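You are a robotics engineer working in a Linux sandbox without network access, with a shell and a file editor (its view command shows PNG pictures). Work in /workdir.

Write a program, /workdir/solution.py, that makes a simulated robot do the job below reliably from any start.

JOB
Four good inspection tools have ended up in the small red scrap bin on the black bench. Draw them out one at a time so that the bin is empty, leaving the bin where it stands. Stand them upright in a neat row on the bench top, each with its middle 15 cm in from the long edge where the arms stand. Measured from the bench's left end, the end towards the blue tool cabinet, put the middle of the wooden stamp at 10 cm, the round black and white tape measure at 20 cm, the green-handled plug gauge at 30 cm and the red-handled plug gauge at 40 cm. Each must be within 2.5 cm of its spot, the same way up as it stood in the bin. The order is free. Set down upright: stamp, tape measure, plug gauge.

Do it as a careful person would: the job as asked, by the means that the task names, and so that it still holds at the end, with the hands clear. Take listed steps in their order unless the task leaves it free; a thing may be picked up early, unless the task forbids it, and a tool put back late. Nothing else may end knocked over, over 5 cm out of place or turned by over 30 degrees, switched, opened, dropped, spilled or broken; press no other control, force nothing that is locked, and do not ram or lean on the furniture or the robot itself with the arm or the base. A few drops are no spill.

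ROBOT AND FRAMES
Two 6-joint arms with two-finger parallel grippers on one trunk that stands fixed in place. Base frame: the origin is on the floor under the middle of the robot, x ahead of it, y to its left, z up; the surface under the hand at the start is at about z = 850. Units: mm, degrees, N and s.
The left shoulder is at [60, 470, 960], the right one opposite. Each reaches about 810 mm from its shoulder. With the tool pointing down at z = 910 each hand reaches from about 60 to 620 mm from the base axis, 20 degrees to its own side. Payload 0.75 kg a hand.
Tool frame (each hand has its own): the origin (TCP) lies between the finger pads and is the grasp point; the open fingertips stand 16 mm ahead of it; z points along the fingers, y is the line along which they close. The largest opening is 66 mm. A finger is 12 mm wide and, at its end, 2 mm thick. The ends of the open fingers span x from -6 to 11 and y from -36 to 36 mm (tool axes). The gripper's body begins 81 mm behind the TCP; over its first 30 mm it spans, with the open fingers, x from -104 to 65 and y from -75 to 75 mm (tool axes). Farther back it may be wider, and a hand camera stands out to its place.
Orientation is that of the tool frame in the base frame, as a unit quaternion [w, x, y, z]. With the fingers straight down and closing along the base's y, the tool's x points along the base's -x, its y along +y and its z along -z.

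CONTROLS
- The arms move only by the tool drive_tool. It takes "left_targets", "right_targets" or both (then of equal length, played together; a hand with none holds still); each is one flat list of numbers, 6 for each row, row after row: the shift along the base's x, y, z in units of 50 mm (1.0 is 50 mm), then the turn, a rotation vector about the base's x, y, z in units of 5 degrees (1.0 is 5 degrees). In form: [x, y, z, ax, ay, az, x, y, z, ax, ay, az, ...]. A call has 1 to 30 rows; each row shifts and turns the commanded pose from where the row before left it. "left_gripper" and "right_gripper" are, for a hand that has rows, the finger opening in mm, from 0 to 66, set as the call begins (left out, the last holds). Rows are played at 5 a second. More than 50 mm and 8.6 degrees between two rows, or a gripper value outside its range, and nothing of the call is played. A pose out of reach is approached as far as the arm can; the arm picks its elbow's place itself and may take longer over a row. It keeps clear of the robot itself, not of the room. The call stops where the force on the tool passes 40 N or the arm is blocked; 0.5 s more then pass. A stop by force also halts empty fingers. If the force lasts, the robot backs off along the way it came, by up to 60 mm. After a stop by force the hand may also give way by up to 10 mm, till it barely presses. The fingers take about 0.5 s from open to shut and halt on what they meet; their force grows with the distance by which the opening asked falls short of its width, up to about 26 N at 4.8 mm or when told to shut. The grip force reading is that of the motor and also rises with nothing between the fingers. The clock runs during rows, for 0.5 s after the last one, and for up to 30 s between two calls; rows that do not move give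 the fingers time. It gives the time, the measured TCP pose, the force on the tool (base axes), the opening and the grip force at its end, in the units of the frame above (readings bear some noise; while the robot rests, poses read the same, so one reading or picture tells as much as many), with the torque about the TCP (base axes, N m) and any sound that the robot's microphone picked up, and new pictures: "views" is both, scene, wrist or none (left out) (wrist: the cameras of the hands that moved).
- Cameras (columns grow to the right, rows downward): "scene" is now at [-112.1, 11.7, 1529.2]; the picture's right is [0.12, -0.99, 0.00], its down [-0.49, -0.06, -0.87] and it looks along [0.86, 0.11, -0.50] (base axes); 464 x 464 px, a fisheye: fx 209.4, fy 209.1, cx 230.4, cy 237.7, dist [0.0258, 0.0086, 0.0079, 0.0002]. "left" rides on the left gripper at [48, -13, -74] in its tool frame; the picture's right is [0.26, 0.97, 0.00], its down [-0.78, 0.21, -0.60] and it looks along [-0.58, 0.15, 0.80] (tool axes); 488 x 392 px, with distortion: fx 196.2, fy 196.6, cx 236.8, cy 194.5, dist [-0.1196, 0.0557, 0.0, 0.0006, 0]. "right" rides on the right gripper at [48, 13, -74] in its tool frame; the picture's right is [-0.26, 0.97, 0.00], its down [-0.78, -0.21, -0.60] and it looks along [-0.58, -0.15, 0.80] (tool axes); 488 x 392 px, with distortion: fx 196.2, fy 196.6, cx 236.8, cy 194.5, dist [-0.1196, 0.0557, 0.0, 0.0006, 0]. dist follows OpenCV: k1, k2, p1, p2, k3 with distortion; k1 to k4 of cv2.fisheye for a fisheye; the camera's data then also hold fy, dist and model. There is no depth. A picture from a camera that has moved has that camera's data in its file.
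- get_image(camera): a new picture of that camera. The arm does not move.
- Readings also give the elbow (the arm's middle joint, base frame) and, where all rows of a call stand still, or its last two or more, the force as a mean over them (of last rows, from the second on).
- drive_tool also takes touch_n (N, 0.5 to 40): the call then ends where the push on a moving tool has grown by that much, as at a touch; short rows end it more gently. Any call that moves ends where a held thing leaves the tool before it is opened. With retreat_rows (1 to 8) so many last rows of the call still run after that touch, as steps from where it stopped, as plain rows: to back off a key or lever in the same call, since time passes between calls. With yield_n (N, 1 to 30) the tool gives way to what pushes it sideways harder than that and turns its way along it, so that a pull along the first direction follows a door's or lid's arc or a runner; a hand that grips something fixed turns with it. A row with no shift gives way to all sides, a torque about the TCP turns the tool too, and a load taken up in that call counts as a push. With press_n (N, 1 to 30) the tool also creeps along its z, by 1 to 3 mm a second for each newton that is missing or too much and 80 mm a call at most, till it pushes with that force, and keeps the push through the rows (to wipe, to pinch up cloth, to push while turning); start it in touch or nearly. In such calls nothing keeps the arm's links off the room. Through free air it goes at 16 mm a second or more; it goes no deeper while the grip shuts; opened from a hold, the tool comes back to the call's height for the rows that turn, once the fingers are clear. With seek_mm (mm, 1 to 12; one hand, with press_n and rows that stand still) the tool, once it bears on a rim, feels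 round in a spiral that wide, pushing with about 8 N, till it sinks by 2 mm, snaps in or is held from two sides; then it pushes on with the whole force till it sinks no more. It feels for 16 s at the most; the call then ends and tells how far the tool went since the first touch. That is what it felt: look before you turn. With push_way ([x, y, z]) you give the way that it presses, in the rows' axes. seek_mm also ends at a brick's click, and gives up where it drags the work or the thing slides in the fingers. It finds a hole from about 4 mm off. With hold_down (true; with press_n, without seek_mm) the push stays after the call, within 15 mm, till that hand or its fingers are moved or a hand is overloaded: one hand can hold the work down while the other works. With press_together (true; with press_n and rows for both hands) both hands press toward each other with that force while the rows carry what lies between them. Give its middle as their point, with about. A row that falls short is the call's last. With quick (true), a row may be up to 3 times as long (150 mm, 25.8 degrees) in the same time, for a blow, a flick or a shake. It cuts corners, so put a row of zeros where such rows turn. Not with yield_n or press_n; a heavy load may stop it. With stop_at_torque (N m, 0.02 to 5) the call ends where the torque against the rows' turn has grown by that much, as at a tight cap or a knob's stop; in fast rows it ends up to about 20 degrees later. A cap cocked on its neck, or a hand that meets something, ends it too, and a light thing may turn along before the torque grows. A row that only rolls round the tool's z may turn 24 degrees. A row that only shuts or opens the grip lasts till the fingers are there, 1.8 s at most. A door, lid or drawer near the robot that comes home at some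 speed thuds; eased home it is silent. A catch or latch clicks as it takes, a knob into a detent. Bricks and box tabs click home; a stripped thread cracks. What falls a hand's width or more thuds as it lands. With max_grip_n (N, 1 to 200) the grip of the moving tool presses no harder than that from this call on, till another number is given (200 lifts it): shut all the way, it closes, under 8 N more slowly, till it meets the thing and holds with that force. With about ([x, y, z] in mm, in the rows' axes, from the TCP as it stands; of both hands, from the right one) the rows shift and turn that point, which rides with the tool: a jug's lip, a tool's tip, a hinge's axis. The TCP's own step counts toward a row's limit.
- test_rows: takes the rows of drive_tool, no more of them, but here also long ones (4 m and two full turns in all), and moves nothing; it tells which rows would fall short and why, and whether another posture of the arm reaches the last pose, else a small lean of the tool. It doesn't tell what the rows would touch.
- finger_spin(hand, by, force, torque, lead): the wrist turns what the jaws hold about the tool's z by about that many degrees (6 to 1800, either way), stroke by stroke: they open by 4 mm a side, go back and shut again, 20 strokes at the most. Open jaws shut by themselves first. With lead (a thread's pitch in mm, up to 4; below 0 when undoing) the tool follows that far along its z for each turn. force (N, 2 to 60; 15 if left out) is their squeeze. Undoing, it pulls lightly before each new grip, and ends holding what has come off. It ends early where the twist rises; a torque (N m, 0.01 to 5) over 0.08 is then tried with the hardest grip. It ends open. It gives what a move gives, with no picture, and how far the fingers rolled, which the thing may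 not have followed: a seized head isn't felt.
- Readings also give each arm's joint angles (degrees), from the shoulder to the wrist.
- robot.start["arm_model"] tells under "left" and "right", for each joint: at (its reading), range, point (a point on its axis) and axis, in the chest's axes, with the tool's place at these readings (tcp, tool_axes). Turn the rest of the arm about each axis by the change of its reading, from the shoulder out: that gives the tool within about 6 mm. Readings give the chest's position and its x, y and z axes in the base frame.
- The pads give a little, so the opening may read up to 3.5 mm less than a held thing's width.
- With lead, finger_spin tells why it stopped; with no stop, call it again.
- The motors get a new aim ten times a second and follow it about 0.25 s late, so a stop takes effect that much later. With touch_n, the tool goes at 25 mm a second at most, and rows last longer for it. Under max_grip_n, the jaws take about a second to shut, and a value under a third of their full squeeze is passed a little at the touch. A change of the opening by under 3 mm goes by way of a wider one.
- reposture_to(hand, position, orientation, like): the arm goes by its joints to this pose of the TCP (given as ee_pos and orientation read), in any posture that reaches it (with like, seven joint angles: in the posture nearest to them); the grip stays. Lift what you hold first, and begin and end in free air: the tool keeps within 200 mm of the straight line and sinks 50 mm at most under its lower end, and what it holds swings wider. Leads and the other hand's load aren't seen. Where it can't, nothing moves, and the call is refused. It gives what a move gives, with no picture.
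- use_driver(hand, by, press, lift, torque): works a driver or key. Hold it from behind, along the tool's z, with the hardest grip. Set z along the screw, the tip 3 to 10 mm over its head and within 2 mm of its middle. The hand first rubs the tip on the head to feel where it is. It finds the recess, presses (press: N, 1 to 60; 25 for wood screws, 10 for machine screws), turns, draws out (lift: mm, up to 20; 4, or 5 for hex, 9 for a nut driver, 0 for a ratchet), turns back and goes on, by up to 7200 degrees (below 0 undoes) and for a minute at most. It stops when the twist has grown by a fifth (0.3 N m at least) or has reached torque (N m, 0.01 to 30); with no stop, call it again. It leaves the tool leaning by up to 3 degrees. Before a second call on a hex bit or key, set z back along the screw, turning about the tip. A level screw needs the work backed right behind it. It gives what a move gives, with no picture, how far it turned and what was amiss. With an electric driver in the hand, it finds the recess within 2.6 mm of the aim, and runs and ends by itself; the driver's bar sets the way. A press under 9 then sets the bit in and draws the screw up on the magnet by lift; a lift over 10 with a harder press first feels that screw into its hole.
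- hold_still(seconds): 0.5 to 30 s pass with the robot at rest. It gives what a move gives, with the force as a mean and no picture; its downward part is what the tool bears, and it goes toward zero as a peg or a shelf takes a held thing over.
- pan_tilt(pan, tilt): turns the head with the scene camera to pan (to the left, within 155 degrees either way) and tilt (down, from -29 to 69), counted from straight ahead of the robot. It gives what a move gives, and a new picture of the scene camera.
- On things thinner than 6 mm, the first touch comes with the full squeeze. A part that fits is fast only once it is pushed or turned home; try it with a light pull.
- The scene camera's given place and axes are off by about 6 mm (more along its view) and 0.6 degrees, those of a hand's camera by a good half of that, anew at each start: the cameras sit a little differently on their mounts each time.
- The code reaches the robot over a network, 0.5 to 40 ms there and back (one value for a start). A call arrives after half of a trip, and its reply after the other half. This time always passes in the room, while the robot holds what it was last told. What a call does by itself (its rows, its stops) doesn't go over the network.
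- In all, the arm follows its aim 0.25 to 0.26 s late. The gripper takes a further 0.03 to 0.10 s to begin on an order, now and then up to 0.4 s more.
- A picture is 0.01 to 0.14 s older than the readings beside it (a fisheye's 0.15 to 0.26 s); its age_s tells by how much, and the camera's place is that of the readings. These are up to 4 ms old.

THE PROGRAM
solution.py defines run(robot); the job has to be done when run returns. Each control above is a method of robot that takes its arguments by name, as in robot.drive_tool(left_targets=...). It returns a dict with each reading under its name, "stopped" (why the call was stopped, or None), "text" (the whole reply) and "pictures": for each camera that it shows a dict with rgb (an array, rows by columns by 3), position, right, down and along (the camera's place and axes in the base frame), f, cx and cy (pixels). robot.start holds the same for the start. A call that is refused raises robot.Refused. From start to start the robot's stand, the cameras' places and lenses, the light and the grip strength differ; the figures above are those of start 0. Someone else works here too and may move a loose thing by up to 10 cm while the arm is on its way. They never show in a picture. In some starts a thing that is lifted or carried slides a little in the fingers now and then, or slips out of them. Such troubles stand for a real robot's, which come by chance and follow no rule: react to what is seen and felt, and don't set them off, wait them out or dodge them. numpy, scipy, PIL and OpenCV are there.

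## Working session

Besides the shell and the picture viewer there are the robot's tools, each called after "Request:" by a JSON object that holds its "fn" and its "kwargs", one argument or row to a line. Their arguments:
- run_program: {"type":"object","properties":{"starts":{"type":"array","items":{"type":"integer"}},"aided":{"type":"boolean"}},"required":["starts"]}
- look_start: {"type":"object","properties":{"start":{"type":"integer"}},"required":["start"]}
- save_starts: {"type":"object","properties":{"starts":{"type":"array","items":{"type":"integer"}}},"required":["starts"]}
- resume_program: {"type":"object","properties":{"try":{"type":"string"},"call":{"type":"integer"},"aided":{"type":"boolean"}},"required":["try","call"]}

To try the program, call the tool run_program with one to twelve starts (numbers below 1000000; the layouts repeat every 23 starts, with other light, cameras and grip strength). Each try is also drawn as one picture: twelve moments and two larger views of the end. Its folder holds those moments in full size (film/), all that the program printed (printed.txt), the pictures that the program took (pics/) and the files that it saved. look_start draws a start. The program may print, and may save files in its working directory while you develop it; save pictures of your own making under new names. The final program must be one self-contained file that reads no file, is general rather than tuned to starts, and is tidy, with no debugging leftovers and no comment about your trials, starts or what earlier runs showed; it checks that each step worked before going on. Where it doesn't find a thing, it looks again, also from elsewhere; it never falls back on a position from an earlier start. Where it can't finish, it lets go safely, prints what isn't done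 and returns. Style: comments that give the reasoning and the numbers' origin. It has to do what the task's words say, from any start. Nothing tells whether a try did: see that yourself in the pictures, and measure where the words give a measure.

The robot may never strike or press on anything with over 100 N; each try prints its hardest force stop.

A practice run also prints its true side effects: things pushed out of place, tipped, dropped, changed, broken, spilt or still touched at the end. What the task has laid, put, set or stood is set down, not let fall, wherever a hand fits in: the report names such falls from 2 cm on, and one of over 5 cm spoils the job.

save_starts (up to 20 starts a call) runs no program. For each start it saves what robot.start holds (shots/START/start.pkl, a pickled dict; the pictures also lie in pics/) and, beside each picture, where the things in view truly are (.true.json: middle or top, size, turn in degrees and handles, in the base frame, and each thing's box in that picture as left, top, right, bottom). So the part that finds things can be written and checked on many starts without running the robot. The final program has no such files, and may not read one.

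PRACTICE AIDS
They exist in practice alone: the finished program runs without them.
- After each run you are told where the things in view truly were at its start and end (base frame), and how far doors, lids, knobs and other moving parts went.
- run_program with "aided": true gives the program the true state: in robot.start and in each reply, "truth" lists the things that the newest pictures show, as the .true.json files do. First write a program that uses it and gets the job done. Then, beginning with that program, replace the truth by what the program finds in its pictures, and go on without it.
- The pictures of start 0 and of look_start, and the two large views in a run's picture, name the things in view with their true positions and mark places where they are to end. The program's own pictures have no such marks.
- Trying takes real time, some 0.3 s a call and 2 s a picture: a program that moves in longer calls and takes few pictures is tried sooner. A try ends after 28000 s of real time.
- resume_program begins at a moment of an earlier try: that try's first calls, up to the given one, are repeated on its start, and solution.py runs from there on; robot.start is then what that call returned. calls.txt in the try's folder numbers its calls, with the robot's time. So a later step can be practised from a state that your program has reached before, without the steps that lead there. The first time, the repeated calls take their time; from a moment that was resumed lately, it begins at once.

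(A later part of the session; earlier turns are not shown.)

```bash
cd /workdir; cat src/30_view.py src/40_see.py
```

```text
# ---------------------------------------------------------------------------------------------
# Pictures, and the calibration of the arms from them
# ---------------------------------------------------------------------------------------------


class View:
    """A picture with its camera's pose (x right, y down, z along the view)."""

    def __init__(self, picture, arm=None):
        self.rgb, self.arm = np.asarray(picture["rgb"]), arm
        self.fisheye = picture["model"] == "fisheye"
        self.dist = np.array(picture["dist"], float)
        self.lens = np.array([[picture["f"], 0, picture["cx"]],
                              [0, picture["fy"], picture["cy"]], [0, 0, 1]])
        self.pose = shift(picture["position"])
        self.pose[:3, :3] = np.transpose([picture[k] for k in ("right", "down", "along")])
        smooth = cv2.GaussianBlur(np.float32(self.rgb), (0, 0), 0.6)
        # Fingers, bench and floor are grey and fill much of any picture: they give the colour cast.
        grey = smooth[(smooth.min(axis=2) > 0.5 * smooth.max(axis=2) + 5) & (smooth.max(axis=2) < 240)]
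        cast = np.median(grey / grey.mean(axis=1, keepdims=True), axis=0)
        self.layers = np.dstack([smooth / cast, np.ones(self.rgb.shape[:2], np.float32)])
        if arm:
            self.reading, self.gap = arm.reading, arm.gap
            self.joints = arm.joints(self.reading)
            self.mount = inverse(self.reading) @ self.pose
            self.correct(arm.errors)
            free = np.ones(self.rgb.shape[:2], np.uint8)
            for side in (-1, 1):
                outline = self.project(apply(self.hand, finger_points(arm.gap, (side,))))[0]
                cv2.fillConvexPoly(free, cv2.convexHull(outline.astype(np.int32)), 0)
            self.layers[..., 3] = free

    def unmasked(self):
        """The view for a thing that is held: that lies before the fingers, not behind them."""
        self.layers[..., 3] = 1
        return self

    def correct(self, errors):
        self.hand = Arm.correction(self.joints, errors) @ self.reading
        self.pose = self.hand @ shift(errors[12:15]) @ self.mount @ turn(errors[15:18])

    def rays(self, pixels):
        """Unit directions of pixels, in the camera's axes."""
        pixels = np.asarray(pixels, float).reshape(-1, 1, 2)
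        if self.fisheye:
            flat = cv2.fisheye.undistortPoints(pixels, self.lens, self.dist)
        else:
            flat = cv2.undistortPointsIter(pixels, self.lens, self.dist, None, None, (3, 50, 1e-6))
        return unit(np.c_[flat[:, 0], np.ones(len(flat))])

    def project(self, points):
        """The pixels of points (any shape, last axis 3), and which of them are in the picture."""
        x, y, z = np.moveaxis((points - self.pose[:3, 3]) @ self.pose[:3, :3], -1, 0)
        off = np.hypot(x, y) + 1e-9
        ahead = z > 0.3 * off
        if self.fisheye:
            angle = np.arctan2(off, z)
            scale = angle * np.polyval([*self.dist[::-1], 1], angle ** 2) / off
            u, v = x * scale, y * scale
        else:
            k1, k2, p1, p2, k3 = self.dist
            x, y = np.array([x, y]) / np.maximum(z, 0.3 * off)
            r2 = x * x + y * y
            scale = 1 + r2 * (k1 + r2 * (k2 + r2 * k3)) + 2 * (p1 * y + p2 * x)
            u, v = x * scale + p2 * r2, y * scale + p1 * r2
        u, v = self.lens[0, 0] * u + self.lens[0, 2], self.lens[1, 1] * v + self.lens[1, 2]
        rows, columns = self.rgb.shape[:2]
        return np.stack([u, v], -1), ahead & (u > 0) & (u < columns - 1) & (v > 0) & (v < rows - 1)

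    def sample(self, points):
        """The colours at points (any shape), and which of the points no finger hides."""
        pixels, inside = self.project(points)
        count = inside.size
        flat = np.zeros((count // 1000 + 1, 1000, 2), np.float32)  # remap takes no long rows
        flat.reshape(-1, 2)[:count] = pixels.reshape(-1, 2)
        values = cv2.remap(self.layers, flat, None, cv2.INTER_LINEAR, None, cv2.BORDER_REPLICATE)
        values = values.reshape(-1, 4)[:count].reshape(*inside.shape, 4)
        return values[..., :3], inside & (values[..., 3] > 0.99)


def features(view):
    """SIFT points of a view: pixels, rays and descriptors. They are sought in the picture, and
    again in the picture laid flat on the bench, where a scratch looks alike from all sides."""
    sift = cv2.SIFT_create(1000, 3, 0.008, 12, 1.4, enable_precise_upscale=True)

    def detect(rgb, free):
        # The square root brings out the scratches on the black bench.
        grey = np.sqrt(rgb.mean(axis=2) * 255).astype(np.uint8)
        points, looks = sift.detectAndCompute(grey, cv2.erode(np.uint8(free), np.ones((11, 11))))
        return np.reshape([p.pt for p in points], (-1, 2)), looks if points else np.zeros((0, 128))

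    def on_bench(cells):
        flat = view.pose[:2, 3] + (cells - 270) * 1.5
        return np.concatenate([flat, np.full_like(flat[..., :1], BENCH_HEIGHT)], axis=-1)

    pixels, looks = detect(view.rgb, view.layers[..., 3])
    cells, more_looks = detect(*view.sample(on_bench(np.indices((540, 540)).T)))
    pixels = np.vstack([pixels, view.project(on_bench(cells))[0]])
    return pixels, view.rays(pixels), unit(np.sqrt(np.float32(np.vstack([looks, more_looks]))))


def matched_rays(first, second):
    """The rays of those points that two views share and that fit one camera motion."""
    (pixels_a, rays_a, looks_a), (pixels_b, rays_b, looks_b) = first, second
    unlike = 1 - looks_a @ looks_b.T
    mate = unlike.argmin(axis=1)
    best, next_best = np.partition(unlike, 1, axis=1)[:, :2].T
    good = (unlike.argmin(axis=0)[mate] == np.arange(len(mate))) & (best < 0.64 * next_best)
    good &= np.linalg.norm(pixels_a - pixels_b[mate], axis=1) > 3  # what stands still is a finger
    a, b = rays_a[good], rays_b[mate[good]]
    if len(a) >= 12:
        fits = cv2.findEssentialMat(a[:, :2] / a[:, 2:], b[:, :2] / b[:, 2:], np.eye(3),
                                    cv2.RANSAC, 0.99, 0.008, 200)[1]  # 0.008 is 1.5 px
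        if fits is not None and fits.sum() >= 12:
            return a[fits[:, 0] > 0], b[fits[:, 0] > 0]
    return a[:0], b[:0]


def calibrate(arms, views):
    """Finds the errors of both arms: those with which the two rays to each point that two views
    share meet. Returns the points where they meet."""
    found = [features(view) for view in views]
    pairs = list(itertools.combinations(range(len(views)), 2))
    matches = [matched_rays(found[i], found[j]) for i, j in pairs]
    first, second = np.repeat(pairs, [len(a) for a, _ in matches], axis=0).T
    rays_a, rays_b = (np.vstack(rays) for rays in zip(*matches))

    def sight_lines(scaled):
        for arm, errors in zip(arms, scaled.reshape(len(arms), -1)):
            arm.errors = errors * Arm.ERROR_SIZES
        for view in views:
            view.correct(view.arm.errors)
        poses = np.array([view.pose for view in views])
        return (poses[first, :3, 3], np.einsum("nij,nj->ni", poses[first, :3, :3], rays_a),
                poses[second, :3, 3], np.einsum("nij,nj->ni", poses[second, :3, :3], rays_b))

    def misses(scaled):
        """By how many pixels each two rays miss one another."""
        from_a, a, from_b, b = sight_lines(scaled)
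        across_a, across_b = np.cross(from_a - from_b, a), np.cross(from_a - from_b, b)
        size = np.sqrt(np.sum(across_a ** 2 + across_b ** 2, axis=1)) + 1e-9
        return views[0].lens[0, 0] * np.sum(across_a * b, axis=1) / size

    # Gauss-Newton steps. Each error is drawn to zero by its usual size, and false matches lose
    # their weight as the allowed miss shrinks to the half pixel that good matches have.
    scaled = np.zeros(len(arms) * len(Arm.ERROR_SIZES))
    each = np.eye(len(scaled))
    for allowed in (10, 8, 5, 3, 2, 1.5, 1, 0.7, 0.5, 0.5, 0.5, 0.5):
        miss = misses(scaled)
        slopes = np.array([(misses(scaled + 1e-3 * one) - miss) / 1e-3 for one in each])
        weighted = slopes / (allowed ** 2 + miss ** 2)
        scaled -= np.linalg.solve(weighted @ slopes.T + each, weighted @ miss + scaled)

    good = abs(misses(scaled)) < 1
    from_a, a, from_b, b = (part[good] for part in sight_lines(scaled))
    normal = np.cross(a, b)
    spread = np.sum(normal ** 2, axis=1) + 1e-12
    depth = np.sum(np.cross(from_b - from_a, b) * normal, axis=1) / spread
    return (from_a + a * depth[:, None])[spread > 0.03]  # rays under 10 degrees apart: no depth


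# ---------------------------------------------------------------------------------------------
# Finding things. A thing is a few convex parts of known colour; it is where their outlines,
# drawn into the pictures, have that colour inside and another one outside.
# ---------------------------------------------------------------------------------------------

# A colour: hue, how far the hue may be off, then the ranges of saturation and of brightness.
RED = (0, 14, 0.4, 2, 25, 999)
GREEN = (140, 40, 0.25, 2, 20, 999)
WOOD = (32, 15, 0.3, 2, 25, 999)
WHITE = (0, 999, -1, 0.33, 110, 999)
BLACK = (0, 999, -1, 0.45, -99, 120)


def box(low, high):
    return grid(*zip(low, high))


def lathe(*rings, sides=16):
    """Corners of a round part about z, from pairs of a radius and a height."""
    angles = np.arange(sides) * 2 * np.pi / sides
    return np.array([[r * np.cos(a), r * np.sin(a), z] for r, z in rings for a in angles])


def likeness(rgb, colours):
    """How well each pixel has its colour, from 0 to 1."""
    hue, saturation, value = cv2.cvtColor(rgb[None], cv2.COLOR_RGB2HSV)[0].T
    middle, spread, palest, purest, darkest, brightest = colours.T
    margins = [(spread - abs(wrap(hue - middle))) / 8, (saturation - palest) / 0.2,
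               (purest - saturation) / 0.2, (value - darkest) / 40, (brightest - value) / 40]
    return np.clip(np.min(margins, axis=0) + 0.5, 0, 1)


class Shape:
    def __init__(self, *parts, piece=6.0):
        """parts: pairs of corners and a colour. Their edges are cut into pieces."""
        pieces = []
        for corners, colour in parts:
            hull = ConvexHull(corners)
            for face, k in np.argwhere(hull.neighbors > np.arange(hull.nsimplex)[:, None]):
                planes = hull.equations[[face, hull.neighbors[face, k]]]
                a, b = corners[np.delete(hull.simplices[face], k)]
                count = int(np.linalg.norm(b - a) / piece) + 1
                if planes[0, :3] @ planes[1, :3] < 0.999:
                    pieces += [(middle, (b - a) / count, middle - corners.mean(axis=0), planes, colour)
                               for middle in np.linspace(a, b, 2 * count + 1)[1::2]]
        self.middles, self.runs, self.outward, self.planes, self.colours = map(np.array, zip(*pieces))

    def outline(self, view, poses, slack):
        """For each pose, how much of the outline (mm) the view bears out and how much it sees."""
        eyes = np.einsum("nij,ni->nj", poses[:, :3, :3], view.pose[:3, 3] - poses[:, :3, 3])
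        faced = [eyes @ side[:, :3].T > -side[:, 3] for side in self.planes.swapaxes(0, 1)]
        pose, piece = np.nonzero(faced[0] != faced[1])
        sight = eyes[pose] - self.middles[piece]
        across = np.cross(self.runs[piece], unit(sight))
        length = np.linalg.norm(across, axis=1)
        probe = slack + 1.3 * np.linalg.norm(sight, axis=1) / view.lens[0, 0]  # edges blur by 1.3 px
        probe *= np.sign(np.sum(across * self.outward[piece], axis=1))
        points = self.middles[piece] + np.multiply.outer([-1, 1], unit(across) * probe[:, None])
        points = np.einsum("nij,snj->sni", poses[pose, :3, :3], points) + poses[pose, :3, 3]
        (inside, outside), free = view.sample(points)
        contrast = np.linalg.norm(np.sqrt(inside) - np.sqrt(outside), axis=1)
        unblurred = np.maximum(1.25 * inside - 0.25 * outside, 0)
        borne = likeness(unblurred, self.colours[piece]) * contrast ** 2 / (contrast ** 2 + 2 + contrast)
        black = self.colours[piece, 5] == BLACK[5]  # grey passes for black, but not beside darker grey
        borne[black & (inside.max(axis=1) > outside.max(axis=1))] = 0
        length *= free.all(axis=0)
        return [np.bincount(pose, share, len(poses)) for share in (borne * length, length)]

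    def rate(self, views, poses, slack=0.0):
        batches = np.array_split(poses, len(poses) // 1000 + 1)
        return sum(np.hstack([self.outline(view, batch, slack) for batch in batches])
                   for view in views)

    def fit(self, views, seeds, freedoms, step, doubt=lambda poses: 0):
        """The pose that fits best, and the share of its outline that is borne out.
        seeds: poses to begin from, step mm apart. freedoms: rows of a shift and a turn (base axes)
        that each move the outline by about 1 mm. doubt: what speaks against poses, in mm of outline."""
        chance = np.random.default_rng(0)
        poses = np.array(seeds)
        # Round by round, fewer of the best poses are kept and they are shaken less.
        for slack, keep, spread in zip((0.5, 0.25, 0.1, 0.05, 0, 0, 0, 0, 0, 0, 0),
                                       (30, 20, 12, 8, 5, 4, 3, 2, 1, 1, 1),
                                       (0.5, 0.5, 0.5, 0.35, 0.25, 0.18, 0.12, 0.08, 0.05, 0.03, 0)):
            borne, seen = self.rate(views, poses, slack * step)
            best = np.argsort(0.2 * seen - borne + doubt(poses))[:keep]  # chance bears out a fifth
            poses = poses[np.resize(best, 10 * len(freedoms) * (4 + keep))]
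            motion = chance.normal(0, spread * step, (len(poses), len(freedoms))) @ freedoms
            motion[:len(best)] = 0
            poses[:, :3, 3] += motion[:, :3]
            poses[:, :3, :3] = Rotation.from_rotvec(motion[:, 3:], True).as_matrix() @ poses[:, :3, :3]
        return poses[0], borne[best[0]] / max(seen[best[0]], 150)
```

```bash
cd /workdir; cat src/42_bench.py src/45_things.py src/50_plan.py
```

```text
def edge_strength(views, frame, across, along):
    """How clearly (0 to 1) the brightness steps across each line x = const of a frame. Medians
    along 80 mm stretches drop the scratches, the median of the stretches drops short lines."""
    points = apply(frame, grid(along, across, [0])[:, [1, 0, 2]]).reshape(-1, 16, len(across), 3)
    votes = seen = 0
    for view in views:
        rgb, free = view.sample(points)
        free &= rgb.min(axis=-1) > 0.6 * rgb.max(axis=-1)  # bench and floor have no colour
        free &= np.linalg.norm(points - view.pose[:3, 3], axis=-1) < 480
        slope = np.gradient(np.log(rgb.mean(axis=-1) + 10), axis=-1)
        step = np.median(slope * free, axis=1) ** 2
        whole = free.mean(axis=1) > 0.8
        votes, seen = votes + whole * step / (step + 0.03 ** 2), seen + whole
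    return np.median(votes / (seen + 0.3), axis=0)


def find_edge(views, guess, length):
    """A frame on the bench's edge with x pointing inwards, sought 240 mm and 8 degrees around a
    guess. It is the innermost long line: the robot's own stand makes more of them outside."""
    across, along = np.arange(-240, 240, 1.5), np.arange(-length / 2, length / 2, 5.0)
    yaws = np.arange(-8, 8.1, 1.0)
    views = [view for view in views if np.linalg.norm(view.pose[:2, 3] - guess[:2, 3]) < 350]
    for _ in range(2):
        strength = np.array([edge_strength(views, guess @ turn(Z * yaw), across, along)
                             for yaw in yaws])
        if strength.max() < 0.25:
            return None
        innermost = across[strength.max(axis=0) > 0.55 * strength.max()].max()
        strength *= abs(across - innermost) < 8
        weight = np.maximum(strength - 0.7 * strength.max(), 0)
        offset, yaw = weight.sum(axis=0) @ across, weight.sum(axis=1) @ yaws
        guess = guess @ standing(X * offset / weight.sum(), yaw / weight.sum())
        across, yaws = np.arange(-12, 30, 1.5), np.arange(-1.5, 1.6, 0.25)
    return guess


def find_bench(views, points):
    """The bench top's frame, at its near left corner with x running into the bench, or None."""
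    height = BENCH_HEIGHT
    for within in (15, 5):
        near = points[abs(points[:, 2] - height) < within, 2]
        if len(near) < 30:
            return None
        height = np.median(near)
    # The guesses are the middle of the stretch in which the left hand can reach the row.
    front = find_edge(views, standing([280, 160, height]), 400)
    if front is None:
        return None
    end = find_edge(views, front @ standing([170, 260, 0], -90), 320)
    if end is None or abs(angle_between(front[:3, 0], end[:3, 0]) - 90) > 3:
        return None
    corner = end @ turn(90 * Z)  # the end gives the truer direction: the front edge is worn
    return corner @ shift(X * apply(inverse(corner), front[:3, 3])[0])


# ---------------------------------------------------------------------------------------------
# The things, with their measured sizes. Each has its origin under its middle, and z up.
# A box is its lowest and its highest corner in one row.
# ---------------------------------------------------------------------------------------------

BIN = Shape((box([-117.5, -75, 0], [117.5, 75, 125]), RED), piece=20)
BIN_FLOOR = 4.0
BIN_BLOCK = np.array([[-119, -77, 0, 119, 77, 125]])
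# The bin as a hand inside meets it: the floor, the low front, the back with its ledge and the
# sides. The walls are thickened outwards so that no finger's outline slips through them.
BIN_WALLS = np.array([[-119, -77, 0, 119, 77, BIN_FLOOR], [-140, -95, 0, -112, 95, 80],
                      [113, -95, 0, 140, 95, 125], [102, -95, 100, 140, 95, 125],
                      [-119, -95, 0, 140, -71, 125], [-119, 71, 0, 140, 95, 125]])
BENCH_TOP = np.array([[-2000, -2000, -100, 2000, 2000, 0]])


def gauge_shape(colour):
    """A handle on a steel plug. The plug mirrors what is around it; only its top shows."""
    return Shape((lathe((8.6, 34), (8.6, 114), sides=12), colour),
                 (lathe((15.3, 31.5), (15.3, 32.5)), WHITE))


def stamp_shape():
    ball = [(17 * np.cos(a), 61 + 17 * np.sin(a)) for a in np.radians(np.arange(-75, 76, 30))]
    return Shape((box([-14.5, -30.5, 14], [14.5, 30.5, 17]), WOOD), (lathe(*ball, sides=12), WOOD))


def tape_shape():
    """A drum with its axis along x and a flat foot, a white plate on each side, a white button."""
    def drum(radius, start, end):
        return apply(shift(33 * Z) @ turn(90 * Y), lathe((radius, start), (radius, end)))

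    button = apply(shift(33 * Z) @ turn(36.5 * X), box([-7.5, -7.5, 33], [7.5, 7.5, 37]))
    return Shape((np.vstack([drum(35, -14, 14), box([-14, -35, 0], [14, 22, 14])]), BLACK),
                 (drum(28.5, -19, -16.5), WHITE), (drum(28.5, 16.5, 19), WHITE), (button, WHITE))


class Tool:
    def __init__(self, name, spot, shape, boxes, width, grips, sides, yaws, falls):
        """spot: its distance from the bench's left end. width: between the fingers. grips: the
        heights at which it may be gripped, the surest first. sides: the angles about its z from
        which it may. yaws: enough turns to try in a search. falls: the turns by which it may topple."""
        self.name, self.spot, self.shape, self.boxes = name, spot, shape, np.array(boxes, float)
        self.width, self.grips, self.sides, self.yaws = width, grips, sides, yaws
        self.round = len(yaws) == 1
        self.height = self.boxes[:, 5].max()
        self.points = np.vstack([grid(*np.linspace(b[:3], b[3:], 4).T) for b in self.boxes])
        middle = shift(-Z * self.height / 2)
        self.lying = [shift(-Z * apply(turn(fall) @ middle, self.points)[:, 2].min())
                      @ turn(fall) @ middle for fall in falls]
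        self.pose = None

    @property
    def middle(self):
        return apply(self.pose, Z * self.height / 2)

    @property
    def upright(self):
        return angle_between(self.pose[:3, 2], Z) < 10


def make_tools():
    """In the order of work: the tall ones first, as they stand in the way of the fingers."""
    any_side = range(0, 360, 15)
    gauge = dict(boxes=[[-15, -15, 0, 15, 15, 33], [-9, -9, 33, 9, 9, 115]], width=17,
                 grips=(80, 88, 96, 102), sides=any_side, yaws=[0], falls=[90 * Y])
    return [Tool("green plug gauge", 300, gauge_shape(GREEN), **gauge),
            Tool("red plug gauge", 400, gauge_shape(RED), **gauge),
            Tool("stamp", 100, stamp_shape(), [[-16, -31, 0, 16, 31, 18], [-16, -16, 18, 16, 16, 78]],
                 width=32, grips=(52, 58), sides=any_side, yaws=range(0, 180, 30),
                 falls=[90 * Y, 90 * X]),
            Tool("tape measure", 200, tape_shape(), [[-16, -36, 0, 16, 36, 67]],
                 width=33, grips=(42, 49, 56), sides=(0, 180), yaws=range(0, 360, 20),
                 falls=[90 * Y, -90 * Y, 90 * X, -90 * X])]


def on_level(size):
    """The freedoms of a thing that rests on a level surface and reaches size mm from its origin."""
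    return np.array([[*X, 0, 0, 0], [*Y, 0, 0, 0], [0, 0, 0, *Z * np.degrees(1 / size)]])


def spread_over(frame, xs, ys, yaws):
    """Poses in a grid on the plane of a frame."""
    places = np.array([frame @ shift(place) for place in grid(xs, ys, [0])])
    return np.concatenate([places @ turn(Z * yaw) for yaw in yaws])


def around(reach, step):
    """Steps from -reach to reach, zero among them."""
    return step * np.arange(-(reach // step), reach // step + 1)


# ---------------------------------------------------------------------------------------------
# Planning. A stance is a hand's pose as five numbers: x, y, z, yaw and lean (see hand_pose).
# A solid is a pair of a pose and boxes.
# ---------------------------------------------------------------------------------------------

# A finger's outline as the hand cameras show it: tool z, lowest and highest tool x, thickness.
FINGER = np.array([[-81, -22, 30, 42], [-60, -20, 28, 28], [-42, -16, 24, 27],
                   [-20, -11, 14, 18], [16, -4, 8, 3]], float)
# The face of the gripper's body and its sides a little farther back, then the camera.
BODY_POINTS = np.vstack([grid(np.linspace(-104, 65, 12), np.linspace(-75, 75, 11), [-81]),
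                         grid(np.linspace(-104, 65, 6), np.linspace(-75, 75, 6), [-111]),
                         grid([35, 60], [-25, 0, 25], [-72])])
TRAVEL_ROOM = 35.0  # the hand sags by up to 15 mm, and a tool may slide down in it by 20


@functools.lru_cache
def finger_points(gap, sides=(-1, 1)):
    points = []
    for z in np.linspace(-81, 16, 14):
        low, high, thick = (np.interp(z, FINGER[:, 0], column) for column in FINGER.T[1:])
        across = np.outer(sides, [gap / 2, gap / 2 + thick]).ravel()
        points.append(grid(np.linspace(low, high, 3), across, [z]))
    return np.vstack(points)


def hand_points(gap):
    return np.vstack([finger_points(gap), BODY_POINTS])


def clearance(points, solids):
    """The least distance from points to solids; below zero inside one."""
    least = np.inf
    for pose, boxes in solids:
        own = ((points - pose[:3, 3]) @ pose[:3, :3]).T[:, None]
        beyond = np.maximum(boxes.T[:3, :, None] - own, own - boxes.T[3:, :, None])
        distance = np.linalg.norm(np.maximum(beyond, 0), axis=0) + np.minimum(beyond.max(axis=0), 0)
        least = min(least, distance.min())
    return least


def room_from_above(points, solids):
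    """The clearance of points all along their way straight down."""
    return clearance(np.vstack([points + Z * up for up in (0, 15, 35, 60)]), solids)


def raised(stance, points, solids):
    """The stance, lifted until the points (tool axes) have room to travel."""
    stance = np.array(stance, float)
    points = apply(hand_pose(stance), points)
    while (lack := TRAVEL_ROOM - clearance(points, solids)) > 0.5:
        points[:, 2] += max(lack, 4)
        stance[2] += max(lack, 4)
    return stance


def plan_route(arm, start, end, points, solids):
    """Stances from above start to above end, as low as leaves room, or None. A way round an
    obstacle is taken before one over it."""
    start, end = raised(start, points, solids), raised(end, points, solids)
    over = None
    for detour in sorted(grid(around(120, 60), around(120, 60), [0], [0], (0, 15)), key=np.linalg.norm):
        via = (start + end) / 2 + detour
        way = np.vstack([np.linspace(a, b, int(np.linalg.norm((b - a)[[0, 1, 3, 4]]) / 20) + 2)[:-1]
                         for a, b in ((start, via), (via, end))] + [end])
        way[1:-1, 2] = min(start[2], end[2])
        heights = maximum_filter1d([raised(stance, points, solids)[2] for stance in way], 3)
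        way[:, 2] = np.minimum(np.maximum.accumulate(heights), np.maximum.accumulate(heights[::-1])[::-1])
        if all(arm.spare_reach(hand_pose(stance)) > -5 for stance in way):
            if heights.max() < max(start[2], end[2]) + 15:
                return way
            over = way if over is None else over
    return over


def strain(arm, stance, room):
    """How awkward a stance is, in mm of sorts; infinite if it cannot be taken."""
    spare = arm.spare_reach(hand_pose(stance))
    if spare < 0 or room < 3:
        return np.inf
    twist = abs(stance[3] - heading(stance[:3] - arm.shoulder))
    return 4 * max(0, 11 - room) + 0.3 * max(0, 25 - spare) + 0.25 * abs(stance[4]) + 0.05 * twist


def plan_grips(arm, tool, opening, solids, blocks):
    """The stances in which an arm can grip a tool and lift it, each with its cost, the best first.
    solids: what the hand must keep off. blocks: what the tool is then to be lifted clear of."""
    grips = []
    for side, lean, height in grid(tool.sides, LEANS, tool.grips):
        closing = (tool.pose @ turn(Z * side))[:3, 0]
        if abs(closing[2]) > 0.15:
            continue
        place = apply(tool.pose, Z * height)
        place[2] = max(place[2], apply(tool.pose, tool.points)[:, 2].min() + 21)  # for the fingertips
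        stance = arm.stance(hand_pose([*place, heading(closing) - 90, lean]))
        hand = hand_pose(stance)
        if arm.spare_reach(hand) < 0:
            continue
        room = room_from_above(apply(hand, hand_points(opening)), solids)
        if room > 3:
            lifted = raised(stance, apply(inverse(hand) @ tool.pose, tool.points), blocks)
            grips.append((strain(arm, lifted, room) + 0.9 * (height - tool.grips[0]), stance))
    return sorted((grip for grip in grips if grip[0] < np.inf), key=lambda grip: grip[0])


LEANS = (-50, -40, -10, 0, 5, 10, 15, 20, 25, 30, 40, 50)


def plan_set_down(arm, tool, held, targets, solids):
    """The cost of the easiest of the target poses for a tool that is held so, and that pose."""
    best = np.inf, None
    for target in targets:
        stance = arm.stance(target @ inverse(held))
        above = stance + [0, 0, TRAVEL_ROOM, 0, 0]
        if strain(arm, above, np.inf) < best[0] and abs(stance[4]) < 55:
            room = room_from_above(apply(hand_pose(stance), hand_points(tool.width + 30)), solids)
            best = min(best, (strain(arm, above, room), target), key=lambda option: option[0])
    return best
```

```bash
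cd /workdir; cat src/60_world.py src/70_job.py; cat recorder.py off.py build.sh calls.py show.py
```

```text
# ---------------------------------------------------------------------------------------------
# What is known of the bench
# ---------------------------------------------------------------------------------------------

ROW_DEPTH = 150.0  # from the task
NEAR_ENOUGH = 12.0  # half of the task's 25 mm; the other half is left for errors of measuring
SURE, LIKELY = 0.42, 0.28  # shares of an outline borne out; chance fits stay near 0.2


class World:
    def __init__(self):
        self.bench = self.bin = None
        self.tools = make_tools()

    def in_bin(self, places, margin=0.0):
        return np.all(abs(apply(inverse(self.bin), places)[..., :2]) < BIN_BLOCK[0, 3:5] - margin, axis=-1)

    def solids(self, but=None, bin_boxes=BIN_BLOCK):
        tools = [(t.pose, t.boxes) for t in self.tools if t is not but and t.pose is not None]
        return [(self.bench, BENCH_TOP), (self.bin, bin_boxes), *tools]

    def spot(self, tool):
        return self.bench @ shift([ROW_DEPTH, -tool.spot, 0])

    def miss(self, tool):
        """How far from its spot a tool stands."""
        if tool.pose is None or not tool.upright:
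            return np.inf
        return np.linalg.norm((tool.pose - self.spot(tool))[:2, 3])

    def waiting_place(self, tool, arms):
        """A free place on the bench, as near to both arms as may be, to hand a tool over."""
        things = self.solids(but=tool)[1:]
        places = apply(self.bench, grid(range(55, 250, 20), range(-800, -50, 10), [0]))
        free = [place for place in places if clearance(place[None] + 20 * Z, things) > 78]
        return shift(min(free, key=lambda place: max(np.linalg.norm(place - arm.shoulder) for arm in arms))
                     - self.bench[:3, 3]) @ self.bench

    def find_bin(self, views):
        """Finds the bin anywhere on the bench, or again within the 100 mm that it may be moved."""
        if self.bin is None:
            seeds = spread_over(self.bench, range(70, 330, 25), range(-900, -70, 25), around(80, 20))
        else:
            seeds = spread_over(self.bin, around(100, 25), around(100, 25), around(30, 15))
        pose, share = BIN.fit(views, seeds, on_level(120), 25)
        note("bin", pose[:2, 3], round(heading(pose[:, 0]), 1), round(share, 2))
        if share > LIKELY:
            self.bin = pose
        return share > LIKELY

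    def resting_poses(self, tool, centre, reach, toppled):
        """The poses around a place in which a tool could rest, on the bench or in the bin."""
        frame = shift([*centre[:2], self.bench[2, 3]])
        places = spread_over(frame, around(reach, 8), around(reach, 8), [0])
        at = places[:, :3, 3]
        inside = self.in_bin(at, 12)
        at[inside, 2] += BIN_FLOOR
        x, y, _ = apply(inverse(self.bench), at).T
        free = (inside | ~self.in_bin(at, -8)) & (x > 0) & (y < 0)
        free &= np.linalg.norm(at[:, :2] - centre[:2], axis=1) <= reach
        for other in self.tools:
            if other is not tool and other.pose is not None:
                free &= np.linalg.norm((at - other.middle)[:, :2], axis=1) > 24
        rests = [turn(Z * yaw) for yaw in tool.yaws]
        if toppled:
            rests += [turn(Z * yaw) @ rest for yaw in range(0, 360, 15) for rest in tool.lying]
        return np.concatenate([places[free] @ rest for rest in rests])

    def find_tool(self, tool, views, centre, reach, toppled=False):
        """The tool's best pose around a place, and the share of its outline that is borne out."""
        seeds = self.resting_poses(tool, centre, reach, toppled)
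        if not len(seeds):
            return None, 0.0
        pose, share = tool.shape.fit(views, seeds, on_level(35), 8)
        note("found", tool.name[:5], pose[:3, 3], round(heading(pose[:, 0])), round(angle_between(pose[:3, 2], Z)), round(share, 2))
        return pose, share


def find_held(tool, view, held):
    """How a tool that was held so (its pose in the hand's frame) sits in the fingers now."""
    before = view.hand @ held
    grip, (x, y, z) = view.hand[:3, 3], view.hand[:3, :3].T
    seeds = [shift(x * a + z * b) @ turn(y * swing, grip) @ before
             for a, b, swing in grid(around(18, 6), range(-12, 37, 6), around(30, 10))]
    freedoms = np.array([[*x, 0, 0, 0], [*z, 0, 0, 0], [*0.3 * y, 0, 0, 0],
                         [*np.cross(y, before[:3, 3] - grip) / 40, *np.degrees(y / 40)],
                         [0, 0, 0, *np.degrees(before[:3, 2] / 40)]])

    def doubt(poses):
        """One picture tells depth poorly, so each mm of sliding and degree of turning must pay."""
        change = poses - before
        return (0.6 * np.linalg.norm(change @ [0, 0, tool.height / 2, 1], axis=1)
                + 0.7 * np.degrees(np.linalg.norm(change[:, :3, :3], axis=(1, 2))))

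    pose, share = tool.shape.fit([view.unmasked()], seeds, freedoms, 6, doubt)
    note("held", tool.name[:5], pose[:3, 3] - before[:3, 3], difference(before, pose)[1], round(share, 2))
    return inverse(view.hand) @ pose


# ---------------------------------------------------------------------------------------------
# The job
# ---------------------------------------------------------------------------------------------

# Stances from which the left hand looks the bench over; the right one takes their mirror images.
# They stay above the hands' starting height, and differ in yaw and lean so that the calibration
# can tell the joints' errors apart. The last is where the arm waits, out of the other's way.
SURVEY = np.array([[270, 120, 1080, -10, -5], [330, 30, 1070, -45, 15], [380, 150, 1075, -95, 20],
                   [350, 150, 1080, -100, -15], [390, 180, 1070, -60, 0], [420, 150, 1070, -20, 20],
                   [380, 250, 1070, 40, 0], [400, 270, 1100, 0, -18], [270, 280, 1100, -90, 0],
                   [300, 380, 1100, 0, -18], [260, 400, 1100, -25, 0]], float)
MOVES_A_TOOL = 7  # two are needed at most; the rest are for putting things right


def mirrored(stances, arm):
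    return stances * [1, arm.side, 1, arm.side, 1]


class Job:
    def __init__(self, robot):
        self.link = Link(robot)
        self.arms = [Arm(self.link, "right"), Arm(self.link, "left")]
        self.world = World()
        self.load = None  # the arm, the tool in its fingers and the tool's pose in the hand's frame

    # Getting about

    def travel(self, arm, stance):
        """Takes a hand, empty or laden, to above a stance, with the other arm out of the way."""
        for other in self.arms:
            if other is not arm:
                self.park(other)
        self.go(arm, stance)

    def go(self, arm, stance):
        start = arm.stance(arm.pose)
        points, solids = self.bulk(arm)
        route = plan_route(arm, start, stance, points, solids)
        if route is None:
            raise Trouble(f"the {arm.name} hand has no way to {np.round(stance[:3])}")
        note("route", route[0], route[len(route) // 2], route[-1], route[:, 2].max())
        if route[0, 2] > start[2] + 8:
            arm.settle(route[0], 6, 6, tries=2)
        arm.follow(route[1:], 18 if self.load else 35)

    def bulk(self, arm):
        """The points of a hand and its load, and the solids that they must keep off."""
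        if not self.load:
            return hand_points(arm.gap), self.world.solids()
        _, tool, held = self.load
        return np.vstack([hand_points(arm.gap), apply(held, tool.points)]), self.world.solids(but=tool)

    def park(self, arm):
        stance = mirrored(SURVEY[-1], arm)
        if np.linalg.norm(arm.pose[:3, 3] - stance[:3]) > 40:
            self.go(arm, stance)

    # Looking

    def survey(self):
        """Calibrates the arms and finds bench, bin and tools. A second round looks from elsewhere."""
        world, views = self.world, []
        self.arms[1].follow(mirrored(SURVEY[-1:], self.arms[1]), 35)
        for aside in ([0, 0, 0, 0, 0], [-40, 20, 25, 15, -5]):
            for arm in self.arms:
                for stance in mirrored(np.vstack([SURVEY[:-1] + aside, SURVEY[-1]]), arm):
                    arm.follow([stance], 35)
                    views.append(arm.look())
            world.bench = find_bench(views, calibrate(self.arms, views))
            if world.bench is not None and world.find_bin(views):
                break
        else:
            raise Trouble("the bin was not found" if world.bench is not None else "the bench's edges were not found")
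        note("bench", world.bench[:3, 3], round(heading(world.bench[:, 0]), 2))
        views.sort(key=lambda view: np.linalg.norm((view.hand - world.bin)[:2, 3]))
        for tool in world.tools:
            pose, share = world.find_tool(tool, views[:5], world.bin[:3, 3], 130)
            tool.pose = pose if share > LIKELY else None

    def look_at(self, place, aside=0.0):
        """A picture of a place from high up, by the nearer arm; aside turns the way it looks."""
        arm = min(self.arms, key=lambda arm: np.linalg.norm(place - arm.shoulder))
        out = heading(place - arm.shoulder)
        for lean, back in grid((0, 10, 20, 30), (30, 60)):
            stance = np.array([*apply(standing(place, out + aside), -X * (back + 3 * lean))[:2],
                               self.world.bench[2, 3] + 215, out + aside, lean])
            if arm.spare_reach(hand_pose(stance)) > 5:
                self.travel(arm, stance)
                arm.set_gap(66)
                return [arm.look()]
        return []

    def search(self, tool, near):
        """Looks for a tool from two sides: near a place, in the bin, then all over the bench."""
        world = self.world
        everywhere = apply(world.bench, grid((90, 260), range(-80, -900, -170), [0]))
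        best = LIKELY
        tool.pose = None
        for place in [near, world.bin[:3, 3], *sorted(everywhere, key=lambda p: np.linalg.norm(p - near))]:
            views = self.look_at(place, -40) + self.look_at(place, 40)
            pose, share = world.find_tool(tool, views, place, 130, toppled=True) if views else (None, 0)
            if share > best:
                tool.pose, best = pose, share
            if best > SURE:
                break
        if tool.pose is None:
            raise Trouble("it was not found")

    def has_stayed(self, tool, view, reach):
        """Finds a tool afresh in a view; false if that is too far off for the plan to hold."""
        before = tool.pose
        pose, share = self.world.find_tool(tool, [view], tool.middle, reach, not tool.upright)
        if share < LIKELY:
            raise Trouble("it is not where it was")
        # Of the poses that look alike, the one nearest to the old one is kept.
        period = {1: 1, 6: 180}.get(len(tool.yaws), 360)
        tool.pose = min((pose @ turn(Z * yaw) for yaw in range(0, 360, period)),
                        key=lambda twin: np.linalg.norm(twin - before))
        way, angle = difference(before, tool.pose)
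        return np.linalg.norm(way) < 6 and np.linalg.norm(angle) < 10

    # Moving a tool

    def opening(self, tool):
        """The gap with which the fingers come down: narrow where the bin's walls are near."""
        return tool.width + (16 if self.world.in_bin(tool.middle) else 30)

    def plan(self, tool):
        """The arm, its grip and the poses that it may set the tool down in: on the tool's spot if
        one arm can do that, else where the other arm can take over."""
        world = self.world
        blocks = world.solids(but=tool)
        solids = world.solids(tool, BIN_WALLS) if world.in_bin(tool.middle) else blocks
        grips = [(cost, arm, grip) for arm in self.arms
                 for cost, grip in plan_grips(arm, tool, self.opening(tool), solids, blocks)[:60]]
        any_yaw = range(0, 360, 15)
        waiting = world.waiting_place(tool, self.arms)
        choices = [spread_over(world.spot(tool), [0], [0], any_yaw if tool.round else (0, 180)),
                   spread_over(waiting, [0], [0], tool.sides)]
        for targets in choices:
            plans = []
            for cost, arm, grip in grips:
                held = inverse(hand_pose(grip)) @ tool.pose
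                more, target = plan_set_down(arm, tool, held, targets, blocks)
                if more < np.inf:
                    plans.append((cost + more, arm, grip, held, target))
            for cost, arm, grip, held, target in sorted(plans, key=lambda plan: plan[0])[:6]:
                points = np.vstack([hand_points(tool.width), apply(held, tool.points)])
                if plan_route(arm, grip, arm.stance(target @ inverse(held)), points, blocks) is not None:
                    note("plan", tool.name[:5], arm.name, round(cost), grip, round(room_from_above(apply(hand_pose(grip), hand_points(self.opening(tool))), solids)), arm.stance(target @ inverse(held)))
                    return arm, grip, targets
        raise Trouble("no hand can get at it")

    def approach(self, tool):
        """Brings an open hand around the tool, following the tool if it is moved meanwhile."""
        for _ in range(4):
            arm, grip, targets = self.plan(tool)
            held = inverse(hand_pose(grip)) @ tool.pose
            top = apply(tool.pose, tool.points)[:, 2].max()
            self.travel(arm, [*grip[:2], top + 60, *grip[3:]])
            arm.set_gap(self.opening(tool))
            if not self.has_stayed(tool, arm.look(), 110):
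                continue
            grip = arm.stance(tool.pose @ inverse(held))
            arm.settle([*grip[:2], arm.pose[2, 3] - 8, *grip[3:]], 2.5, 8, tries=3)
            arm.settle([*grip[:2], top + 22, *grip[3:]], 2, 5, tries=3)  # fingertips just over it
            if not self.has_stayed(tool, arm.look(), 110):
                continue
            arm.settle(arm.stance(tool.pose @ inverse(held)))
            return arm, targets
        raise Trouble("it is somewhere else at each look")

    def check_grip(self, arm, tool):
        # The pads give by 3.5 mm, and more around a ball.
        if not tool.width - 12 < arm.gap < tool.width + 6:
            raise Trouble(f"it is not in the fingers, which are {arm.gap:.0f} mm apart")

    def look_at_load(self):
        """Checks that the tool is still held, and notes where it has slid to."""
        arm, tool, held = self.load
        view = arm.look()
        self.check_grip(arm, tool)
        seen = find_held(tool, view, held)
        if np.linalg.norm((seen - held)[:3, 3]) > 7:  # less is within the error of one picture
            self.load = arm, tool, seen

    def pick_up(self, arm, tool):
        arm.set_gap(0)
        self.check_grip(arm, tool)
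        held = inverse(arm.pose) @ tool.pose
        self.load = arm, tool, held
        stance = raised(arm.stance(arm.pose), *self.bulk(arm))
        arm.settle(stance, 6, 6, tries=3)
        self.look_at_load()

    def carry(self, targets):
        """Takes the load to above the easiest of the targets, which it returns."""
        arm, tool, held = self.load
        cost, target = plan_set_down(arm, tool, held, targets, self.world.solids(but=tool))
        if target is None:
            raise Trouble("as it sits in the fingers, it cannot be set down there")
        self.travel(arm, arm.stance(target @ inverse(held)))
        self.look_at_load()
        return target

    def set_down(self, target):
        """Lowers the load until the surface bears it, lets go and lifts the hand off."""
        arm, tool, held = self.load
        stance = arm.stance(target @ inverse(held))
        arm.settle(stance + [0, 0, 24, 0, 0], 3, 6, tries=2)
        arm.settle(stance + [0, 0, 11, 0, 0], 2, 4, tries=3)
        # The force reading is mostly friction. The touch shows as the hand ceasing to follow.
        unfollowed = 0.0
        for _ in range(16):
            before = arm.pose[2, 3]
            arm.nudge(-3 * Z)
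            sunk, left = before - arm.pose[2, 3], arm.pose[2, 3] - stance[2]
            unfollowed = unfollowed + 3 - sunk if sunk < 1.5 else 0.0
            if left < -8 or unfollowed > (4 if left < 4 else 10):
                break
        note("down", tool.name[:5], round(left, 1), round(unfollowed, 1), arm.gap)
        self.check_grip(arm, tool)
        arm.nudge(Z * unfollowed)  # or the hand would drop by as much when it opens
        tool.pose, self.load = target, None
        self.let_go(arm, self.opening(tool))

    def let_go(self, arm, gap):
        arm.set_gap(gap)
        arm.settle(raised(arm.stance(arm.pose), *self.bulk(arm)), 6, 8, tries=2)

    def move(self, tool):
        """Moves a tool once, and sees where it has come to stand."""
        arm, targets = self.approach(tool)
        self.pick_up(arm, tool)
        self.set_down(self.carry(targets))
        self.has_stayed(tool, arm.look(), 40)

    def work(self):
        world = self.world
        self.survey()
        for tool in world.tools:
            for _ in range(3):
                if tool.pose is None:
                    self.search(tool, world.bin[:3, 3])
                if world.miss(tool) > NEAR_ENOUGH:
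                    self.move(tool)
        for arm in self.arms:
            self.park(arm)


def run(robot):
    Job(robot).work()


class Recorder:
    def __init__(self, robot):
        self.robot, self.start, self.Refused = robot, robot.start, robot.Refused
        self.log = [("start", {}, robot.start)]
        self.notes = open("notes.txt", "w")
    def note(self, *a):
        print(len(self.log) - 1, *a, file=self.notes, flush=True)
    def __getattr__(self, name):
        def call(**kw):
            r = getattr(self.robot, name)(**kw)
            self.log.append((name, kw, r))
            odd = {k: v for k, v in r.items() if k not in self.start and "allow a turn" not in k and "mean force" not in k and k != "taken"}
            if r["stopped"] or odd: self.note("!!", r["stopped"], odd)
            return r
        return call

_job = globals().get("job") or run
def run(robot):
    import pickle, traceback, time
    np.set_printoptions(suppress=True, precision=1, linewidth=200)
    rec = Recorder(robot); globals()["note"] = rec.note
    globals()["print"] = lambda *a, **k: __import__("builtins").print(*a, **k) if k else (rec.note("PRINT", *a), __import__("builtins").print(*a))
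    try: _job(rec)
    except Exception: rec.note(traceback.format_exc()); raise
    finally: rec.note("cpu", time.process_time()); pickle.dump(rec.log, open("log.pkl", "wb"))
"""offline harness: replays a log into Views with cached calibration"""
import glob, os, pickle, sys, time, json
from common import sheet
for f in sorted(glob.glob('src/*.py')): exec(compile(open(f).read(), f, 'exec'), globals())
np.set_printoptions(precision=1,suppress=True,linewidth=200)
class Fake:
    def __init__(s,start): s.start=start
def replay(run, recal=False):
    ncal=18 if run<"009" else 22
    L=pickle.load(open(f'runs/{run}/log.pkl','rb'))
    link=Link(Fake(L[0][2])); A={n:Arm(link,n) for n in('right','left')}
    tags={}
    if os.path.exists(f'runs/{run}/notes.txt'):
        for l in open(f'runs/{run}/notes.txt'):
            w=l.split()
            if w and w[0].isdigit(): tags.setdefault(int(w[0]),' '.join(w[1:3]))
    V=[];T={}
    for i,(n,kw,r) in enumerate(L):
        link.reply={**link.reply,**r}
        for t in r.get('truth',[]): T={**T,t['name']:t}
        for c,p in r.get('pictures',{}).items():
            v=View(p,A.get(c)); v.i=i; v.cam=c; v.tag=tags.get(i,''); v.T=T; v.seen={t['name'] for t in r.get('truth',[])}; v.call=n; V.append(v)
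    S=[v for v in V if v.call=='drive_tool' and v.arm][:ncal]
    f=f'runs/{run}/err.pkl'
    if recal or not os.path.exists(f):
        pts=calibrate(list(A.values()),S); pickle.dump(([a.errors for a in A.values()],pts),open(f,'wb'))
    E,pts=pickle.load(open(f,'rb'))
    for a,e in zip(A.values(),E): a.errors=e
    for v in V:
        if v.arm: v.correct(v.arm.errors)
    return L,A,V,S,pts
def dens(P): P=np.array(P,float); return np.vstack([np.linspace(a,b,8) for a,b in zip(P,P[1:])])
def draw(v,lines,S=3,dots=(),gamma=0.7,col=(0,255,255)):
    im=cv2.resize(v.rgb,None,fx=S,fy=S,interpolation=cv2.INTER_CUBIC); im=(255*(im/255)**gamma).astype(np.uint8)
    for l in lines:
        px,ok=v.project(dens(l))
        for a,b,o,p in zip(px,px[1:],ok,ok[1:]):
            if o and p: cv2.line(im,tuple(np.round(((a+.5)*S-.5)*16).astype(int)),tuple(np.round(((b+.5)*S-.5)*16).astype(int)),col,1,cv2.LINE_AA,4)
    if len(dots):
        px,ok=v.project(np.array(dots))
        for a in px[ok]: cv2.circle(im,tuple(np.round(((a+.5)*S-.5)*16).astype(int)),16,(255,255,0),-1,cv2.LINE_AA,4)
    return im
def label(im,t): im=np.ascontiguousarray(im); cv2.putText(im,t,(5,15),0,0.5,(255,255,0),1); return im
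def rect(c,a,b): return np.array([[a,b,0],[a,-b,0],[-a,-b,0],[-a,b,0],[a,b,0]])+c
def circ(c,r,ax=2,n=24):
    a=np.linspace(0,2*np.pi,n+1); P=np.zeros((n+1,3)); P[:,(ax+1)%3]=r*np.sin(a); P[:,(ax+2)%3]=r*np.cos(a); return P+c
RUNS=['007_start0']+[f'008_start{k}' for k in range(1,13)]
def outline_lines(sh,v,T):
    eye=apply(inverse(T),v.pose[:3,3]); f=sh.planes[:,:,:3]@eye+sh.planes[:,:,3]>0; k=f[:,0]!=f[:,1]
    return [apply(T,[m-r/2,m+r/2]) for m,r in zip(sh.middles[k],sh.runs[k])]
def crop(v,c,lines,R=45,S=4,size=400):
    c=np.array(c,float); px=v.project(np.array([c]))[0][0]; d=np.linalg.norm(c-v.pose[:3,3]); r=int(R*215/d*S)
    im=draw(v,lines,S); im=cv2.copyMakeBorder(im,r,r,r,r,cv2.BORDER_CONSTANT); u,w=np.clip(px*S,0,[487*S,391*S]).astype(int)
    return cv2.resize(im[w:w+2*r,u:u+2*r],(size,size),interpolation=cv2.INTER_AREA)
def tpose(t): return standing([*t['centre'][:2],t['foot_top_z'][0]],t['yaw']+90)
def note(*a): print(*a)
cat src/*.py recorder.py > solution.py
from common import *
import sys
L=pickle.load(open(f'runs/{sys.argv[1]}/log.pkl','rb'))
for i in range(int(sys.argv[2]),min(len(L),int(sys.argv[3])+1)):
    n,kw,r=L[i]; h='left' if 'left_targets' in kw else 'right'
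    if n!='drive_tool': print(i,n); continue
    t=np.reshape(kw[h+'_targets'],(-1,6))
    tr=[(x['centre'],x['tilt']) for x in r.get('truth',[]) if len(sys.argv)>4 and sys.argv[4] in x['name'] and r['pictures']]
    print(i,r['time_s'],h[0],len(t),(t[:,:3].sum(0)*50).round(),kw.get(h+'_gripper',''),r[h+'_ee_pos'],r[h+'_finger_gap'],r[h+'_grasp_force'],r[h+'_wrist_force'],*tr,r['stopped'] or '')
from common import *
import sys
ims=[]
for a in sys.argv[2:]:
    run,idx=a.split(':'); L=pickle.load(open(f'runs/{run}/log.pkl','rb'))
    for i in map(int,idx.split(',')):
        for c,p in L[i][2]['pictures'].items():
            im=(255*(p['rgb']/255)**0.8).astype(np.uint8)[:330,70:420].copy(); cv2.putText(im,f'{run[4:]} {i} {c}',(5,15),0,0.5,(255,255,0),1); ims.append(im)
sheet(ims,int(sys.argv[1]),'v/a.png')
```

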